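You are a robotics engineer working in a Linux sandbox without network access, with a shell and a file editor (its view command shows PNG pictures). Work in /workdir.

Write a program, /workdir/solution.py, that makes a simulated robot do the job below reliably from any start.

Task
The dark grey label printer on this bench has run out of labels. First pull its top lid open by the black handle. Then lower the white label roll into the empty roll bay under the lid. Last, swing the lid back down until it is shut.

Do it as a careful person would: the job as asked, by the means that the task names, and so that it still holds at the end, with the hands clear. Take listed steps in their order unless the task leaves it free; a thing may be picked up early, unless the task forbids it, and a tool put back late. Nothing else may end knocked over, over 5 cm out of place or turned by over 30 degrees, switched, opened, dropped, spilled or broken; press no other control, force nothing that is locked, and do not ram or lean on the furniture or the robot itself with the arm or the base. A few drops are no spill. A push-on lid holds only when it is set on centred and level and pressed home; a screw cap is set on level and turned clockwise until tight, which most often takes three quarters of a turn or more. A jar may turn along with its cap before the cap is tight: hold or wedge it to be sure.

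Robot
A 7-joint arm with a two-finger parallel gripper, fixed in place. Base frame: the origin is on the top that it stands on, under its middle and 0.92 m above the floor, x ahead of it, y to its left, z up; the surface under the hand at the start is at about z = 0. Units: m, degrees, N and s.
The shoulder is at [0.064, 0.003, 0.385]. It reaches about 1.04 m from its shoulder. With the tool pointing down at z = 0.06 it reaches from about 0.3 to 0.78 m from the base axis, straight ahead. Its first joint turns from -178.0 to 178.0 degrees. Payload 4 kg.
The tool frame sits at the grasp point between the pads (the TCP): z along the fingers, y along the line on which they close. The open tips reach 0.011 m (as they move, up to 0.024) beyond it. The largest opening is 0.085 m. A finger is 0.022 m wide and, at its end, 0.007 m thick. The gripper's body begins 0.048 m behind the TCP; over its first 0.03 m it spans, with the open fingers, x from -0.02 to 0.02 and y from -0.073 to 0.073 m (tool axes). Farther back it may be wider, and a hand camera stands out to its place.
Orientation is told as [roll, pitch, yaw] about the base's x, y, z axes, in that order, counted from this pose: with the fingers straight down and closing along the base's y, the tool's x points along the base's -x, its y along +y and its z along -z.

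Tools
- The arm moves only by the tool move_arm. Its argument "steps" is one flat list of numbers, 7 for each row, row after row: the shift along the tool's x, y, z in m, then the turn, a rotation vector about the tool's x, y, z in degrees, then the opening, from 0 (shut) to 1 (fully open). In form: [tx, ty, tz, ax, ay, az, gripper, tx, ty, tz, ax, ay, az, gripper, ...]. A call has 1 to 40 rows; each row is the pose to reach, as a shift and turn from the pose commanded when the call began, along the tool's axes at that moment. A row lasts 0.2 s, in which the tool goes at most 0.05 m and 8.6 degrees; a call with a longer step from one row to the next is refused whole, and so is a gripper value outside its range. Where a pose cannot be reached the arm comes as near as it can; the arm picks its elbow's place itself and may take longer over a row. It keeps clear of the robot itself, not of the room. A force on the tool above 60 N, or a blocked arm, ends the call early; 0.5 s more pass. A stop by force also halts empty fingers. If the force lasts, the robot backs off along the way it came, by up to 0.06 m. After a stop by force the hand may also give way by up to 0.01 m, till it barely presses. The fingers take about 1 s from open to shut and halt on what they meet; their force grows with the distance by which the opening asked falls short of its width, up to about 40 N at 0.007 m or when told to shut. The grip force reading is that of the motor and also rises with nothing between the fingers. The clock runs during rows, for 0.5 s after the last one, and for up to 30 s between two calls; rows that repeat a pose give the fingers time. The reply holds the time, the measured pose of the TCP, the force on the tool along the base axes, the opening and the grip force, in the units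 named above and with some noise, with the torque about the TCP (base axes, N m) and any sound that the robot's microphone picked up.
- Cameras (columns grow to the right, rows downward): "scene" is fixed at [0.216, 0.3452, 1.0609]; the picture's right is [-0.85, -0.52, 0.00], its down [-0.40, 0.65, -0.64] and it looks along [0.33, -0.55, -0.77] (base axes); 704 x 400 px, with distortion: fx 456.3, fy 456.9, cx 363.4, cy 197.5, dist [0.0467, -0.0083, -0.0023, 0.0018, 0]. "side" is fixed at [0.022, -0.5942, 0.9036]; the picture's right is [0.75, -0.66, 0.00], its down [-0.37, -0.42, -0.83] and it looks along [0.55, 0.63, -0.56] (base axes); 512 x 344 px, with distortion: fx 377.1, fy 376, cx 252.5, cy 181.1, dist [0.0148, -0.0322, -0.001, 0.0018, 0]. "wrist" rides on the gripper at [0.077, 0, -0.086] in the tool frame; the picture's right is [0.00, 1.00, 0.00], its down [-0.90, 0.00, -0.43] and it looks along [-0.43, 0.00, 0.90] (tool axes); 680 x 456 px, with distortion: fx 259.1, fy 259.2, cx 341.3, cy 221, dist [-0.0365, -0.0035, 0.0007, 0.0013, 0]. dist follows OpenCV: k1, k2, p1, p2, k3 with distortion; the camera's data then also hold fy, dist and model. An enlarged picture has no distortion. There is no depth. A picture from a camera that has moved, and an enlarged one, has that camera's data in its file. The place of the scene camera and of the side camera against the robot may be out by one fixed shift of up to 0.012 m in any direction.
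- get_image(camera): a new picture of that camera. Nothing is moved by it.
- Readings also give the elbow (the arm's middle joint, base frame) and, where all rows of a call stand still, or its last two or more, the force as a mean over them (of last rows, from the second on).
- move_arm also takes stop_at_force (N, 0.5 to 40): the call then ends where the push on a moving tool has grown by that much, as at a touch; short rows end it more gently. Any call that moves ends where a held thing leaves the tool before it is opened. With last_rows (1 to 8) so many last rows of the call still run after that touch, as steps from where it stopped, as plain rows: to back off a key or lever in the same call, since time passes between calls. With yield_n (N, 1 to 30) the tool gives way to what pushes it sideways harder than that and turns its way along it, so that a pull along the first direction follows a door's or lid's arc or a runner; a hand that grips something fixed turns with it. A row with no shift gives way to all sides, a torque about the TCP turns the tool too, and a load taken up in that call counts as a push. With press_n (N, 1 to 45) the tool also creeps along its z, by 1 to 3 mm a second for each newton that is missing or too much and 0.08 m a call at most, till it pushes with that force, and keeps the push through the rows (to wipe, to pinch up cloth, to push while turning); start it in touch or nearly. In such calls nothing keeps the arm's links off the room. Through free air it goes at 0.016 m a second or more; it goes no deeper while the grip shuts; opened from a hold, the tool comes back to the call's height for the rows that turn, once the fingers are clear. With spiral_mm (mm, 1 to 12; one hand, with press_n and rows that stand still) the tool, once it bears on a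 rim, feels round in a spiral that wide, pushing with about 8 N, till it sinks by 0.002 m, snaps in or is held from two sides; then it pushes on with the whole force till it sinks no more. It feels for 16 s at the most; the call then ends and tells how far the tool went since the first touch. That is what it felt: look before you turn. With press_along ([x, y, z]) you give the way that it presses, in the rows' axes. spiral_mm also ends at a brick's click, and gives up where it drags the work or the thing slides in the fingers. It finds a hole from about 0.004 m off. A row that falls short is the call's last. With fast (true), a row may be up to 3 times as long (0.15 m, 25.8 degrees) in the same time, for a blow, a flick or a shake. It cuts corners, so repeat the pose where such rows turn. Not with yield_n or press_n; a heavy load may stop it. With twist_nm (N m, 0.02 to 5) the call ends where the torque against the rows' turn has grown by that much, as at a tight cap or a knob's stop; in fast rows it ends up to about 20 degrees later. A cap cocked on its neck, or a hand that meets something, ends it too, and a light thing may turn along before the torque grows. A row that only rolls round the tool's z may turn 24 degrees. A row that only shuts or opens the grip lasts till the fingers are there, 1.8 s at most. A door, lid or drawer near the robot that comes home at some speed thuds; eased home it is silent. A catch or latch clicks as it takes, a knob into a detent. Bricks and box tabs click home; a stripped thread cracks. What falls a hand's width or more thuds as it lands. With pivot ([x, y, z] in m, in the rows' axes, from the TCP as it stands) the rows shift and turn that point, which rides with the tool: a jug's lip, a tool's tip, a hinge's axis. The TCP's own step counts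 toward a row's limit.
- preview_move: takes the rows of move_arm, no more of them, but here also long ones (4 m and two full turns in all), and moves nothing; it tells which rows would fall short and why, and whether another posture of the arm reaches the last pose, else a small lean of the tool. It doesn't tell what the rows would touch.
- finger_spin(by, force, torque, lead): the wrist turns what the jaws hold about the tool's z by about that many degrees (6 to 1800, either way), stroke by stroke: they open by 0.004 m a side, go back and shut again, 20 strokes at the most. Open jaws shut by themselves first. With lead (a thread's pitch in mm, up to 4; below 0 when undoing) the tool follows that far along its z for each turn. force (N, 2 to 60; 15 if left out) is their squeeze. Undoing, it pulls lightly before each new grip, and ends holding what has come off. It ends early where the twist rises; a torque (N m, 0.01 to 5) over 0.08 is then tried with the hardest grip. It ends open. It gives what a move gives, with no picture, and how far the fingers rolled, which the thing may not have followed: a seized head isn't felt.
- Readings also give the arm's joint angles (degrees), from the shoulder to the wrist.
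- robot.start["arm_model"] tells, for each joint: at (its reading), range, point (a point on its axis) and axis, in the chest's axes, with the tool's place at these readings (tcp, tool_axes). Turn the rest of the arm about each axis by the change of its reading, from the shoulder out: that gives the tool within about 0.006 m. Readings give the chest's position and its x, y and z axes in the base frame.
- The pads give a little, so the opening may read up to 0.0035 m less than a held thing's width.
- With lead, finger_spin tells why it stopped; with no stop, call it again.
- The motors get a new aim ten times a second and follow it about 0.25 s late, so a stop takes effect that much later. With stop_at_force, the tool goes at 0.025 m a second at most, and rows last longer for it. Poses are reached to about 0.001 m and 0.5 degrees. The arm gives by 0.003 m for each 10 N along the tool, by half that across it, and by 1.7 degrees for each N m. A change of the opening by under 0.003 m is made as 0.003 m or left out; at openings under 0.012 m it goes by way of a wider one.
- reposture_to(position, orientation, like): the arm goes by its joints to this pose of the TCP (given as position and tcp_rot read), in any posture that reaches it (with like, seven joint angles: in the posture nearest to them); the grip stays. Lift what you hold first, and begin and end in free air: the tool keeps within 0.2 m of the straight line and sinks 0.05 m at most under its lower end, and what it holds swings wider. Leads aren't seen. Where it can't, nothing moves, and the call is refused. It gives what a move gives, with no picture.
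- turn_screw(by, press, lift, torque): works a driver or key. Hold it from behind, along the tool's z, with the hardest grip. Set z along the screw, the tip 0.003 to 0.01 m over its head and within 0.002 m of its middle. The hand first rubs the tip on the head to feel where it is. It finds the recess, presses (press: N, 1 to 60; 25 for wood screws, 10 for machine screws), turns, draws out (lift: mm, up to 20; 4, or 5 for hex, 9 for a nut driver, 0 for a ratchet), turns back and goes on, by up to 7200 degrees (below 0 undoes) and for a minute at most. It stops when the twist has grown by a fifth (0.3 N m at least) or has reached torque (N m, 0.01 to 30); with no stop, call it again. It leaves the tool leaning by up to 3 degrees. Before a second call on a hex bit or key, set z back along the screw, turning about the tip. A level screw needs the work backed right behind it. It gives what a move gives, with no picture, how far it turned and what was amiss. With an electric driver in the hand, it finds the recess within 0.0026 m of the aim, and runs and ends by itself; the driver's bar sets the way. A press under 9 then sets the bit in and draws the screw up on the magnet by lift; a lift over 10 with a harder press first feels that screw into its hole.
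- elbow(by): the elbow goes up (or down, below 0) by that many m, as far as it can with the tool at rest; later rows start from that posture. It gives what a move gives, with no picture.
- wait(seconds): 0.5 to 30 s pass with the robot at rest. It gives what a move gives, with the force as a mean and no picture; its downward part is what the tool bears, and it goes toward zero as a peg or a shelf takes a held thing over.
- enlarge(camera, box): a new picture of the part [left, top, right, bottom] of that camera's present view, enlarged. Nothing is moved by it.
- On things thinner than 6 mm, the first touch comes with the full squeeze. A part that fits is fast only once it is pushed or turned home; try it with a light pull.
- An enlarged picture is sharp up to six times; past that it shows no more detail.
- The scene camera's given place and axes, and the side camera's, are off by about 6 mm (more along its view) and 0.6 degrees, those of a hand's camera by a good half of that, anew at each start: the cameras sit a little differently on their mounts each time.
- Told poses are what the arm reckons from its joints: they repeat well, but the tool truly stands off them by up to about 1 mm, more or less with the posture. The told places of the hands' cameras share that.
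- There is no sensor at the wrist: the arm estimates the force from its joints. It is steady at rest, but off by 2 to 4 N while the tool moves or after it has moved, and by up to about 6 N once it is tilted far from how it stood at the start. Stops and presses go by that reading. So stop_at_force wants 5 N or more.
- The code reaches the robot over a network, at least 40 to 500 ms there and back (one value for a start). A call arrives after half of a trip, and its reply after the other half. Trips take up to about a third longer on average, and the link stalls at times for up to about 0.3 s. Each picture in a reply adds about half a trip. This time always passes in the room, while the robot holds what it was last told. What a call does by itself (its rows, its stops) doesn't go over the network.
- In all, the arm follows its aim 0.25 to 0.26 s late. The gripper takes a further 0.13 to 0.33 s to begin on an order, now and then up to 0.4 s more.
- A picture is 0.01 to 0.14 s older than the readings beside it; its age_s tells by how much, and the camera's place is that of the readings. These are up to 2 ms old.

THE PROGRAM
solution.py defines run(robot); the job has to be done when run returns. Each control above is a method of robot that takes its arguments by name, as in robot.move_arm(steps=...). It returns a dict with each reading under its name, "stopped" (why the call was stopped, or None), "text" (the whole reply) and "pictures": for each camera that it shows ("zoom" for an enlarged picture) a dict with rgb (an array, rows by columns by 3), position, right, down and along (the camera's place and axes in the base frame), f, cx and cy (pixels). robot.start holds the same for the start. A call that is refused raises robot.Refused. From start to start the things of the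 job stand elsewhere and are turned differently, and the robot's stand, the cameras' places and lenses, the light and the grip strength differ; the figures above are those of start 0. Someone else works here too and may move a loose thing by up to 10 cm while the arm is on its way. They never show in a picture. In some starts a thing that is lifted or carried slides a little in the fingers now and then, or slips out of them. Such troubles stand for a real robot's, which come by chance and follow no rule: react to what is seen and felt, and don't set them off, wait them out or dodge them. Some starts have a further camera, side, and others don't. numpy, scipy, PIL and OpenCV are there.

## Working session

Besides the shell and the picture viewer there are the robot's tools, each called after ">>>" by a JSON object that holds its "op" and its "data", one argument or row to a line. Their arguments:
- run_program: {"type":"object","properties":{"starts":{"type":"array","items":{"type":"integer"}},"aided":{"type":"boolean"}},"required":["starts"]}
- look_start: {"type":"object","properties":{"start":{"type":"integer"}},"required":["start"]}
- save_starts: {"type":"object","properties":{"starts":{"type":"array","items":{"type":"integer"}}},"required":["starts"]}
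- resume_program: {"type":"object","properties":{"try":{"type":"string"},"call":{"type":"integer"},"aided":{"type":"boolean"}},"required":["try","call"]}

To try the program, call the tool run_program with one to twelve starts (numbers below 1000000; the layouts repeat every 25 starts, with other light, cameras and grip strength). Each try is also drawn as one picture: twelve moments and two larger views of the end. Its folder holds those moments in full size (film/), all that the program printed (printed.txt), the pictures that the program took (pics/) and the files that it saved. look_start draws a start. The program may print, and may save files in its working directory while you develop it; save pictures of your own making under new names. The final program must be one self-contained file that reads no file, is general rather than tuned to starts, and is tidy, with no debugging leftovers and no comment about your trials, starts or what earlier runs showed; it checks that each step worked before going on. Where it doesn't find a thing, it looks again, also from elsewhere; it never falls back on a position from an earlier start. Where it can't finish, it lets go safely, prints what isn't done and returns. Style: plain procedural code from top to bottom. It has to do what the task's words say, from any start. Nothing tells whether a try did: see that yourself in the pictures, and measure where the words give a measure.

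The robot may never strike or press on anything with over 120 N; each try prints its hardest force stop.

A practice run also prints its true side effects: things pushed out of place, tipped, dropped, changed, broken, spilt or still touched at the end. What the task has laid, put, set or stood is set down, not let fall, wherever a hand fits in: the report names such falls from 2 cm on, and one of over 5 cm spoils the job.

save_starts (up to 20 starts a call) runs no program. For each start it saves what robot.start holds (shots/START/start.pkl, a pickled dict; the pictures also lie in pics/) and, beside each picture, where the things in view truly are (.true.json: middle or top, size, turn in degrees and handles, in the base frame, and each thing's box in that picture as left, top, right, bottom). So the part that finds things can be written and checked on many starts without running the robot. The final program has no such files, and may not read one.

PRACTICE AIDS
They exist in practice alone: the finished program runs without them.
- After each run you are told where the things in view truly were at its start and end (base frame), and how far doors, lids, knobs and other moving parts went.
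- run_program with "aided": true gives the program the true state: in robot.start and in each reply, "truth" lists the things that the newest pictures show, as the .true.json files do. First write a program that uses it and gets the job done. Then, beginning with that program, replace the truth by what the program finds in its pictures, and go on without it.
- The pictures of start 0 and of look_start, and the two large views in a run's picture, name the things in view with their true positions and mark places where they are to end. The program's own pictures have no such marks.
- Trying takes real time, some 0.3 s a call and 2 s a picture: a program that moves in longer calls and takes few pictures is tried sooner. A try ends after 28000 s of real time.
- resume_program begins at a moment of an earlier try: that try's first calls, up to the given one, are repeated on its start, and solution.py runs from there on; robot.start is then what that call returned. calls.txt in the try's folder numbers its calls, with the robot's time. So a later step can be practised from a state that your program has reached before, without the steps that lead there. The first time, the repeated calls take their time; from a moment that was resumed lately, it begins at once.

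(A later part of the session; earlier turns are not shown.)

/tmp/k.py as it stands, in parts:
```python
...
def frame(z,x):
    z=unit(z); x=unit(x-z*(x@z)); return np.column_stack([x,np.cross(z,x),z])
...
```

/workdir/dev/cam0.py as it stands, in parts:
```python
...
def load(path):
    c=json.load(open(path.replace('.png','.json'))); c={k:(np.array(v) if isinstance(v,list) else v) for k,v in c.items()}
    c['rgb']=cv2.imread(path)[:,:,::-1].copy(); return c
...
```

View /tmp/a.png

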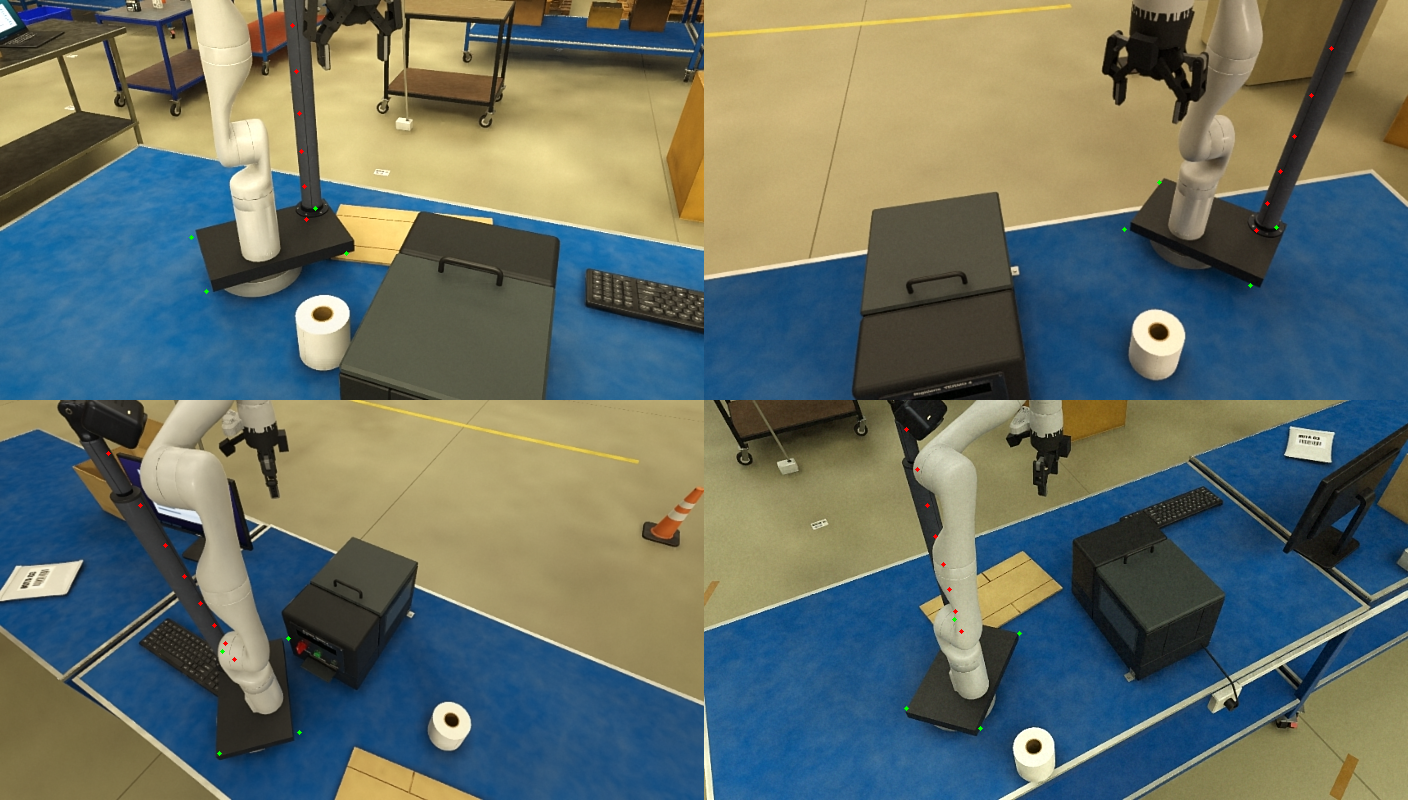

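```bash
cd /workdir; cat > dev/p1.py <<'E'
"""Load the label printer: pull the lid open, stand the roll in the bay, shut the lid.

Poses are 4 x 4 matrices in the base frame; units are m, degrees and N.
Printer frame: on the bench under the middle of the hinge, x along the hinge, y to the front.
Roll frame: in the middle of the end face that is gripped, z out of that face.
"""
from itertools import product
from types import SimpleNamespace

import cv2
import numpy as np
from scipy.optimize import least_squares
from scipy.spatial.transform import Rotation

X, Y, Z = np.eye(3)

PRINTER_HALF_WIDTH, PRINTER_LENGTH, PRINTER_TOP = 0.135, 0.42, 0.27
LID_LENGTH, LID_THICKNESS, LID_BEVEL = 0.275, 0.018, 0.005
HANDLE = (0.0, 0.25, 0.03)              # middle of the bar, from the hinge
BAR_THICKNESS = 0.011
BAY_MIDDLE, BAY_FLOOR, BAY_RIM = 0.128, 0.09, 0.25
ROLL_RADIUS, ROLL_HEIGHT, CORE_RADIUS = 0.055, 0.104, 0.022
ROLL_WALL, WALL_MIDDLE = 0.039, 0.0355  # as the jaws hold it, with one finger in the core
FULL_OPENING = 0.085


class Stuck(Exception):
    """A step cannot be finished."""


# ---------------------------------------------------------------- poses

def shift(x=0.0, y=0.0, z=0.0):
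    pose = np.eye(4)
    pose[:3, 3] = x, y, z
    return pose


def turn(axis, degrees):
    pose = np.eye(4)
    pose[:3, :3] = cv2.Rodrigues(np.asarray(axis, float) * np.radians(degrees))[0]
    return pose


DOWN = turn(Y, 180)                     # the tool with its fingers straight down


def inverse(pose):
    return np.linalg.inv(pose)


def place(pose, points):
    return np.asarray(points) @ pose[:3, :3].T + pose[:3, 3]


def as_step(pose):
    """A pose as six numbers: its shift and its rotation vector."""
    return np.r_[pose[:3, 3], Rotation.from_matrix(pose[:3, :3]).as_rotvec(degrees=True)]


def from_step(step):
    return shift(*step[:3]) @ turn(step[3:], 1.0)


def between(start, end, length, angle):
    """Poses along the straight way to end, at most length and angle apart."""
    step = as_step(inverse(start) @ end)
    count = int(max(np.linalg.norm(step[:3]) / length, np.linalg.norm(step[3:]) / angle)) + 1
    return [start @ from_step(step * i / count) for i in range(1, count + 1)]


def tool_pose(reading):
    pose = shift(*reading["position"])
    pose[:3, :3] = Rotation.from_euler("xyz", reading["tcp_rot"], degrees=True).as_matrix()
    return pose @ DOWN


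def lid_pose(printer, angle):
    return printer @ shift(z=PRINTER_TOP) @ turn(X, angle)


def angle_between(a, b):
    return np.degrees(np.arctan2(np.linalg.norm(np.cross(a, b)), a @ b))


# ---------------------------------------------------------------- the arm and its room

def read_arm(start):
    model = start["arm_model"]
    chest = shift(*start["chest position"])
    chest[:3, :3] = np.transpose(start["chest axes"])
    tool = shift(*model["tcp"])
    tool[:3, :3] = Rotation.from_matrix(np.transpose(model["tool_axes"])).as_matrix()
    axes = np.array(model["axis"]) @ chest[:3, :3].T
    low, high = np.transpose(model["range"])
    spare = np.array([8, 5, 8, 8, 8, 3, 8])
    return SimpleNamespace(at=np.array(model["at"]), low=low + spare, high=high - spare,
                           points=place(chest, model["point"]), tool=chest @ tool,
                           axes=axes / np.linalg.norm(axes, axis=1, keepdims=True))


def forward(arm, joints):
    """The tool's pose, and a point on each joint's axis with that axis."""
    chain, points, axes = np.eye(4), [], []
    for point, axis, angle in zip(arm.points, arm.axes, joints - arm.at):
        points.append(place(chain, point))
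        axes.append(chain[:3, :3] @ axis)
        link = turn(axis, angle)
        link[:3, 3] = point - link[:3, :3] @ point
        chain = chain @ link
    return chain @ arm.tool, np.array(points), np.array(axes)


def solve_joints(arm, pose, joints, hold_elbow=False):
    """Joint angles near the given ones that put the tool at pose, or None."""
    for _ in range(30):
        tool, points, axes = forward(arm, joints)
        twist = cv2.Rodrigues(pose[:3, :3] @ tool[:3, :3].T)[0].ravel()
        error = np.r_[pose[:3, 3] - tool[:3, 3], 0.3 * twist]
        if np.linalg.norm(error) < 3e-4:
            return joints
        jacobian = np.vstack([np.cross(axes, tool[:3, 3] - points).T, 0.3 * axes.T])
        if hold_elbow:
            jacobian[:, 2] = 0
        change = np.degrees(jacobian.T @ np.linalg.solve(jacobian @ jacobian.T + 1e-4 * np.eye(6), error))
        joints = joints + change * min(1.0, 25 / np.abs(change).max())
    return None


def balls(start, end, count):
    """A row of balls, each (x, y, z, radius)."""
    return np.linspace(start, end, count)


def finger_tip(width):
    """How far the tips reach beyond the TCP at this opening."""
    return np.sqrt(0.0575 ** 2 - (width / 2 - 0.0055) ** 2) - 0.033


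def hand_shape(width):
    """Balls that outline the hand, in the tool frame."""
    tip, pad = finger_tip(width), width / 2
    parts = [balls((0, 0, -0.125, 0.04), (0, 0, -0.31, 0.05), 9),
             balls((0, -0.025, -0.075, 0.02), (0, 0.025, -0.075, 0.02), 3),
             balls((0.08, -0.01, -0.1, 0.022), (0.08, 0.01, -0.1, 0.022), 2),
             balls((0.06, -0.03, -0.155, 0.022), (0.06, 0.03, -0.155, 0.022), 3),
             balls((-0.045, 0, -0.1, 0.02), (-0.045, 0, -0.115, 0.02), 2)]
    outline = np.array([(0.011, pad, tip, 0), (0.011, pad + 0.007, tip, 0),
                        (0.007, pad + 0.0135, tip - 0.006, 0), (0.0135, pad + 0.032, tip - 0.05, 0),
                        (0.0135, 0.063 + 0.14 * width, -0.072, 0)])
    finger = np.vstack([balls(a, b, n) for a, b, n in zip(outline, outline[1:], (2, 2, 12, 8))])
    return np.vstack(parts + [finger * (x, y, 1, 1) for x, y in product((1, -1), repeat=2)])


def place_balls(pose, shape):
    return np.c_[place(pose, shape[:, :3]), shape[:, 3]]


def arm_shape(arm, joints, hand):
    """Balls that outline the moving part of the robot, in the base frame."""
    tool, points, _ = forward(arm, joints)
    shoulder, elbow, wrist = points[[1, 3, 5]]
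    return np.vstack([balls((*shoulder, 0.055), (*elbow, 0.06), 10),
                      balls((*elbow, 0.06), (*wrist, 0.06), 9), place_balls(tool, hand)])


def box_gap(shape, pose, low, high, bevel=0.0):
    """The least distance from any of the balls to a box."""
    low, high = np.array(low) + bevel, np.array(high) - bevel
    beyond = np.abs(place(inverse(pose), shape[:, :3]) - (low + high) / 2) - (high - low) / 2
    distance = np.linalg.norm(np.maximum(beyond, 0), axis=1) + np.minimum(beyond.max(axis=1), 0)
    return (distance - bevel - shape[:, 3]).min()


def lid_gap(shape, lid):
    return box_gap(shape, lid, (-PRINTER_HALF_WIDTH, 0, -LID_THICKNESS),
                   (PRINTER_HALF_WIDTH, LID_LENGTH, 0), LID_BEVEL)


def room_gap(rig, shape, lid_angle=None):
    """The least distance to the bench, the robot's stand and mast, and the printer's fixed parts;
    with a lid angle, to the lid and its handle too."""
    base, half = np.eye(4), PRINTER_HALF_WIDTH
    gaps = [(shape[:, 2] - shape[:, 3]).min(),
            box_gap(shape, base, (-0.11, -0.13, 0), (0.12, 0.23, 0.11)),
            box_gap(shape, base, (0.01, -0.05, 0), (0.11, 0.05, 0.29)),
            box_gap(shape, base, (-0.085, 0.145, 0), (-0.035, 0.195, 1.0), 0.02)]
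    if rig.printer is not None:
        gaps += [box_gap(shape, rig.printer, (-half, 0, 0), (half, LID_LENGTH, BAY_RIM)),
                 box_gap(shape, rig.printer, (-half, LID_LENGTH, 0), (half, PRINTER_LENGTH, PRINTER_TOP)),
                 box_gap(shape, rig.printer, (-0.09, PRINTER_LENGTH, 0), (0.09, PRINTER_LENGTH + 0.05, 0.19))]
        if lid_angle is not None:
            lid = lid_pose(rig.printer, lid_angle)
            gaps += [lid_gap(shape, lid), box_gap(shape, lid, (-0.056, 0.244, 0), (0.056, 0.256, 0.036))]
    return min(gaps)


E
cat > dev/p2.py <<'E'
# ---------------------------------------------------------------- pictures

def read_view(rig, picture, name):
    """A picture with its camera's pose, and a mask of the pixels that the robot does not hide."""
    pose = shift(*picture["position"])
    pose[:3, :3] = Rotation.from_matrix(np.c_[picture["right"], picture["down"], picture["along"]]).as_matrix()
    lens = np.array([[picture["f"], 0, picture["cx"]], [0, picture.get("fy", picture["f"]), picture["cy"]], [0, 0, 1]])
    view = SimpleNamespace(rgb=np.asarray(picture["rgb"], np.float32), pose=pose, lens=lens, wrist=name == "wrist",
                           distortion=np.array(picture.get("dist", np.zeros(5)), float))
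    hidden = np.zeros(view.rgb.shape[:2], np.uint8)
    shape = arm_shape(rig.arm, np.array(rig.now["joint angles"]), hand_shape(rig.now["opening"]))
    depths = place(inverse(pose), shape[:, :3])[:, 2]
    for pixel, depth, radius in zip(project(view, shape[:, :3]), depths, shape[:, 3]):
        if depth > radius + 0.02 and np.abs(pixel).max() < 2000:
            size = picture["f"] * (radius + 0.005) / depth
            cv2.circle(hidden, (int(pixel[0]), int(pixel[1])), int(size) + 1, 1, -1)
    if view.wrist:
        hidden[int(0.72 * len(hidden)):] = 1
        view.pose = pose @ rig.mount
    view.free = 1 - hidden.astype(np.float32)
    return view


def project(view, points, mount=np.eye(4)):
    """The pixels at which points show; far off the picture for those outside the field of view."""
    local = place(inverse(view.pose @ mount), points)
    depth = np.maximum(local[..., 2], 1e-6)
    x, y = local[..., 0] / depth, local[..., 1] / depth
    k1, k2, p1, p2, k3 = view.distortion
    r2 = x * x + y * y
    radial = 1 + r2 * (k1 + r2 * (k2 + r2 * k3))
    u = x * radial + 2 * p1 * x * y + p2 * (r2 + 2 * x * x)
    v = y * radial + 2 * p2 * x * y + p1 * (r2 + 2 * y * y)
    pixels = np.stack([u, v], axis=-1) * view.lens.diagonal()[:2] + view.lens[:2, 2]
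    return np.where(r2[..., None] < 3.5, pixels, -9999.0)


def sample(image, pixels):
    """An image's values at a two-dimensional array of pixels; zero outside the image."""
    return cv2.remap(image, pixels.astype(np.float32), None, cv2.INTER_LINEAR)


def level_grid(middle, half, cell, height):
    steps = np.arange(-half, half + cell / 2, cell)
    x, y = np.meshgrid(middle[0] + steps, middle[1] + steps)
    return np.stack([x, y, np.full_like(x, height)], axis=-1)


def guess_printer(views, rejected):
    """Where a printer-sized block is dark in all the views. Front and back may be swapped."""
    cell, dark, seen = 0.01, 1.0, 0.0
    for view in views:
        value, level = view.rgb.max(axis=2), np.percentile(view.rgb.max(axis=2), 75)
        grey = (value < 0.65 * level) & (np.ptp(view.rgb, axis=2) < 0.08 * level + 0.22 * value)
        light = cv2.blur((~grey) * view.free, (3, 3))
        for height in (0.03, 0.14, 0.26):
            grid = level_grid((0, 0), 1.2, cell, height)
            pixels = project(view, grid)
            dark = dark * (1 - 0.6 * sample(light, pixels))
            seen = seen + sample(view.free, pixels) / 3
    solid = (dark * np.clip(seen / 2, 0, 1)).astype(np.float32)
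    distance = np.linalg.norm(grid[..., :2], axis=2)
    allowed = (distance > 0.3) & (distance < 0.95)
    for point in rejected:
        allowed &= np.linalg.norm(grid[..., :2] - point[:2], axis=2) > 0.15
    best_score, best = -1.0, None
    for heading in range(0, 180, 5):
        local = np.abs(place(turn(Z, -heading), level_grid((0, 0), 0.34, cell, 0)))
        beyond = np.maximum(local[..., 0] - PRINTER_HALF_WIDTH, local[..., 1] - PRINTER_LENGTH / 2)
        inside, around = beyond < 0, (beyond > 0) & (beyond < 0.05)
        score = cv2.filter2D(solid, -1, inside / inside.sum() - 0.7 * around / around.sum()) * allowed
        if score.max() > best_score:
            x, y, _ = grid.reshape(-1, 3)[score.argmax()]
            best_score, best = score.max(), shift(x, y) @ turn(Z, heading) @ shift(y=-PRINTER_LENGTH / 2)
    return best


def guess_rolls(view, height, middle=(0, 0), half=1.1):
    """Middles of white rings with a dark core that lie level at this height, with their scores."""
    cell = 0.004
    grid = level_grid(middle, half, cell, height)
    pixels = project(view, grid)
    white = sample(view.rgb.min(axis=2), pixels)
    free = sample(view.free, pixels)
    local = level_grid((0, 0), 0.08, cell, 0)
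    radius, sector = np.hypot(local[..., 0], local[..., 1]), np.arctan2(local[..., 1], local[..., 0]) // (np.pi / 4)

    def mean_over(image, area):
        return cv2.filter2D(image, -1, area / area.sum())

    ring = np.min([mean_over(white, (radius > 0.029) & (radius < 0.046) & (sector == s)) for s in range(-4, 4)], axis=0)
    outside = np.sort([mean_over(white, (radius > 0.064) & (radius < 0.078) & (sector == s)) for s in range(-4, 4)], axis=0)
    core = mean_over(white, radius < 0.015)
    score = (ring - np.maximum(core, 0.8 * outside[1])) / (ring + 40) * (mean_over(free, radius < 0.02) > 0.9)
    peaks = (score == cv2.dilate(score, np.ones((15, 15)))) & (score > 0.2)
    return list(zip(score[peaks], grid[peaks]))


def bevelled_box(low, high, profile):
    """Corners of a box whose edges follow a profile of (sideways, upright) insets."""
    low, high, corners = np.array(low), np.array(high), []
    for signs, (side, up) in product(product((1, -1), repeat=3), profile):
        for inset in ((side, profile[0][0], up), (profile[0][0], side, up)):
            corners.append((low + high) / 2 + np.array(signs) * ((high - low) / 2 - inset))
    return np.array(corners)


def circle(radius, z, count=48):
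    angles = np.linspace(0, 2 * np.pi, count, endpoint=False)
    return np.c_[radius * np.cos(angles), radius * np.sin(angles), np.full(count, z)]


FRONT_ROUNDING = 0.012
LID_CORNERS = bevelled_box((-PRINTER_HALF_WIDTH, 0, -LID_THICKNESS), (PRINTER_HALF_WIDTH, LID_LENGTH, 0),
                           [(LID_BEVEL, 0), (0, LID_BEVEL)])
PRINTER_CORNERS = np.vstack([
    LID_CORNERS + (0, 0, PRINTER_TOP),
    bevelled_box((-PRINTER_HALF_WIDTH, LID_LENGTH, 0), (PRINTER_HALF_WIDTH, PRINTER_LENGTH, PRINTER_TOP),
                 [FRONT_ROUNDING * (1 - np.array([np.sin(a), np.cos(a)])) for a in np.linspace(0, np.pi / 2, 5)]),
    [(-PRINTER_HALF_WIDTH, 0, 0), (PRINTER_HALF_WIDTH, 0, 0)]])

# A model is a list of convex bodies, each with the sign of the step in brightness out of its outline.
PRINTER_MODEL = SimpleNamespace(bodies=[(PRINTER_CORNERS, 1)], channel=np.max, spacing=0.008, lowest=0.06)
LID_MODEL = SimpleNamespace(bodies=[(LID_CORNERS, 1)], channel=np.max, spacing=0.005, lowest=-1)
ROLL_MODEL = SimpleNamespace(bodies=[(np.vstack([circle(ROLL_RADIUS, 0), circle(ROLL_RADIUS, -ROLL_HEIGHT)]), -1),
                                     (circle(CORE_RADIUS, 0), 1)], channel=np.min, spacing=0.003, lowest=-1)


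def match_outline(view, model, pose, mount, search):
    """Look across a model's outline for its edges, up to search pixels to either side.

    Gives the outline's points in view, the directions across it, the edges' pixels and their contrast.
    """
    points, alongs = [], []
    for corners, sign in model.bodies:
        local = place(inverse(view.pose @ mount) @ pose, corners)
        flat = local[:, :2] / np.maximum(local[:, 2:], 0.01)
        ring = corners[cv2.convexHull(flat.astype(np.float32), returnPoints=False).ravel()]
        for a, b in zip(ring, np.roll(ring, -1, axis=0)):
            count = int(np.linalg.norm(b - a) / model.spacing + 0.5)
            points += [a + (b - a) * (i + 0.5) / count for i in range(count)]
            alongs += [sign * (b - a) * 0.01] * count
    points = np.array(points)
    pixels = project(view, place(pose, points), mount)
    across = (project(view, place(pose, points + alongs), mount) - pixels) @ [[0, -1], [1, 0]]
    across /= np.linalg.norm(across, axis=1, keepdims=True) + 1e-9
    offsets = np.arange(-search - 1.5, search + 1.6, 0.5)
    lines = pixels[:, None] + offsets[:, None] * across[:, None]
    profile = sample(cv2.GaussianBlur(model.channel(view.rgb, axis=2), (0, 0), 0.7), lines)
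    rise = profile[:, 4:] - profile[:, :-4]
    peak = rise[:, 1:-1].argmax(axis=1) + 1
    before, contrast, after = (rise[np.arange(len(rise)), peak + i] for i in (-1, 0, 1))
    found = offsets[2:][peak] + np.clip(0.25 * (before - after) / np.minimum(before - 2 * contrast + after, -1e-3), -1, 1)
    shown = (sample(view.free, lines).min(axis=1) > 0.99) & (points[:, 2] > model.lowest)
    return points[shown], across[shown], (pixels + found[:, None] * across)[shown], contrast[shown]


def fit_model(views, model, pose, spread, mount_spread=(0,) * 6, searches=(16, 8, 4, 2)):
    """Fit a model's pose, and a correction to the wrist camera's mount, to the edges in some views.

    The spreads say how far off each of the six numbers of the two poses may be (0: not at all).
    Gives both, and the share of the outline in view that lies on an edge.
    """
    spread, state = np.r_[spread, mount_spread], np.zeros(12)

    def unpack(state):
        return pose @ from_step((state * spread)[:6]), from_step((state * spread)[6:])

    def misses(state, matches):
        body, mount = unpack(state)
        return np.concatenate([((project(view, place(body, points), mount) - edges) * across).sum(axis=1)
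                               .clip(-50, 50) * (contrast > 8)
                               for view, (points, across, edges, contrast) in zip(views, matches)])

    for search in searches:
        matches = [match_outline(view, model, *unpack(state), search) for view in views]
        state = least_squares(lambda s: np.r_[misses(s, matches), 0.5 * s], state,
                              loss="cauchy", f_scale=search / 4, max_nfev=25).x
    matches = [match_outline(view, model, *unpack(state), 3) for view in views]
    good = (np.abs(misses(state, matches)) < 1.2) & (np.concatenate([m[3] for m in matches]) > 8)
    return *unpack(state), good.sum() / max(len(good), 40)


def handle_contrast(views, printer):
    """How much darker than the lid it is where the shut lid's handle and front gap should be."""
    ratios = []
    for view, (y, z, half) in product(views, [(HANDLE[1], PRINTER_TOP + HANDLE[2], 0.035),
                                              (LID_LENGTH + 0.002, PRINTER_TOP - 0.008, 0.11)]):
        strip = np.array([[(x, y + dy, z) for x in np.linspace(-half, half, 20)] for dy in (-0.004, 0, 0.004, -0.013)])
        pixels = project(view, place(printer, strip))
        if sample(view.free, pixels).min() > 0.99:
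            values = sample(view.rgb.max(axis=2), pixels).mean(axis=1)
            ratios.append(1 - values[:3].min() / values[3])
    return np.mean(ratios) if ratios else 0.0


E
cat dev/p1.py dev/p2.py > dev/vis.py
cat > dev/t1.py <<'E'
import sys,pickle,json,time; sys.path.insert(0,'dev')
from vis import *
np.set_printoptions(precision=3,suppress=True)
def truth(s):
    out={}
    for c in ('wrist','scene','side'):
        try:
            for t in json.load(open(f'shots/{s}/pics/000_{c}.true.json'))['things']: out[t['name'].split()[-1]]=t
        except FileNotFoundError: pass
    return out
for s in map(int,sys.argv[1:]):
    st=pickle.load(open(f'shots/{s}/start.pkl','rb')); T=truth(s)
    rig=SimpleNamespace(arm=read_arm(st),now=st,mount=np.eye(4))
    views={n:read_view(rig,p,n) for n,p in st['pictures'].items()}
    lid=T['lid']; a=np.array(lid['axis']); a/=np.linalg.norm(a); f=np.cross(Z,a); mid=np.array(lid['pivot'])+0.21*f
    msg=''
    for names in (list(views),['scene','wrist']):
        t=time.time(); g=guess_printer([views[n] for n in names],[])
        e=place(g,(0,0.21,0.27))-mid; ang=angle_between(g[:3,0],a); msg+=f' {e[:2]} {min(ang,180-ang):.0f}'
    print(s,msg,f'{time.time()-t:.1f}s',end=' | ')
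    for n,v in views.items():
        print(n,[(round(float(sc),2),round(float(np.linalg.norm(p[:2]-T['roll']['centre'][:2])),3)) for sc,p in guess_rolls(v,0.104)],end=' ')
    print()
E
python3 dev/t1.py $(seq 0 12)
```

```text
0  [0.   0.01] 0 [-0.01  0.01] 0 0.2s | scene [(0.76, 0.01)] wrist [(0.78, 0.003)] side [(0.73, 0.009)] 
1  [ 0.003 -0.012] 0 [ 0.003 -0.012] 0 0.2s | scene [(0.77, 0.01), (0.37, 0.666), (0.22, 0.945), (0.28, 1.171), (0.32, 1.304)] wrist [(0.22, 0.471), (0.51, 0.012), (0.22, 1.289)] side [(0.75, 0.015)] 
2  [-0.008  0.01 ] 0 [-0.008  0.01 ] 0 0.2s | scene [(0.77, 0.018), (0.24, 0.571), (0.21, 1.112)] wrist [(0.78, 0.007)] side [(0.2, 0.416), (0.76, 0.019), (0.21, 1.407), (0.22, 0.517)] 
3  [-0.007 -0.005] 0 [-0.007  0.005] 0 0.2s | scene [(0.76, 0.004), (0.21, 1.127), (0.21, 1.596), (0.2, 0.963)] wrist [(0.73, 0.01)] side [(0.76, 0.006), (0.22, 1.088), (0.31, 0.359), (0.31, 0.913)] 
4  [ 0.011 -0.01 ] 0 [ 0.011 -0.01 ] 0 0.2s | scene [(0.75, 0.022), (0.34, 0.329), (0.31, 0.409), (0.31, 0.511), (0.4, 0.576), (0.3, 0.635)] wrist [(0.74, 0.002), (0.23, 0.776)] side [(0.4, 0.364), (0.37, 0.234), (0.74, 0.007)] 
5  [0. 0.] 0 [-0.01  0.  ] 0 0.2s | scene [(0.79, 0.008), (0.25, 0.445), (0.26, 0.905), (0.49, 1.39)] wrist [(0.74, 0.006)] side [(0.75, 0.005), (0.22, 0.678)] 
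6  [-0.007  0.014] 0 [-0.007  0.004] 0 0.2s | scene [(0.77, 0.019), (0.28, 0.762), (0.23, 1.389)] wrist [(0.21, 0.85)] side [(0.2, 0.662), (0.73, 0.01), (0.3, 0.875), (0.34, 0.751)] 
7  [-0.007 -0.015] 0 [ 0.003 -0.005] 0 0.2s | scene [(0.78, 0.007), (0.32, 0.505), (0.26, 0.983), (0.2, 1.403)] wrist [(0.75, 0.002)] side [(0.78, 0.017), (0.22, 0.621), (0.25, 1.296)] 
8  [-0.004 -0.004] 0 [-0.014 -0.004] 0 0.2s | scene [(0.21, 1.499), (0.72, 0.012)] wrist [(0.75, 0.009)] side [(0.75, 0.011), (0.24, 1.306)] 
9  [-0.006 -0.005] 0 [ 0.004 -0.015] 0 0.2s | scene [(0.74, 0.007)] wrist [] side [(0.22, 1.566), (0.78, 0.006), (0.39, 1.837), (0.45, 0.798)] 
10  [-0.007 -0.005] 0 [-0.007 -0.015] 0 0.2s | scene [(0.75, 0.009), (0.21, 0.657), (0.23, 1.65)] wrist [(0.74, 0.003)] side [(0.76, 0.021), (0.23, 1.105), (0.24, 1.176)] 
11  [ 0.005 -0.007] 0 [ 0.005 -0.007] 0 0.2s | scene [(0.73, 0.005)] wrist [(0.71, 0.012), (0.22, 0.988)] side [(0.71, 0.001)] 
12  [ 0.003 -0.002] 0 [ 0.013 -0.012] 0 0.2s | scene [(0.21, 0.206), (0.71, 0.018)] wrist [(0.74, 0.012), (0.25, 0.392)] side [(0.73, 0.004)] 
```

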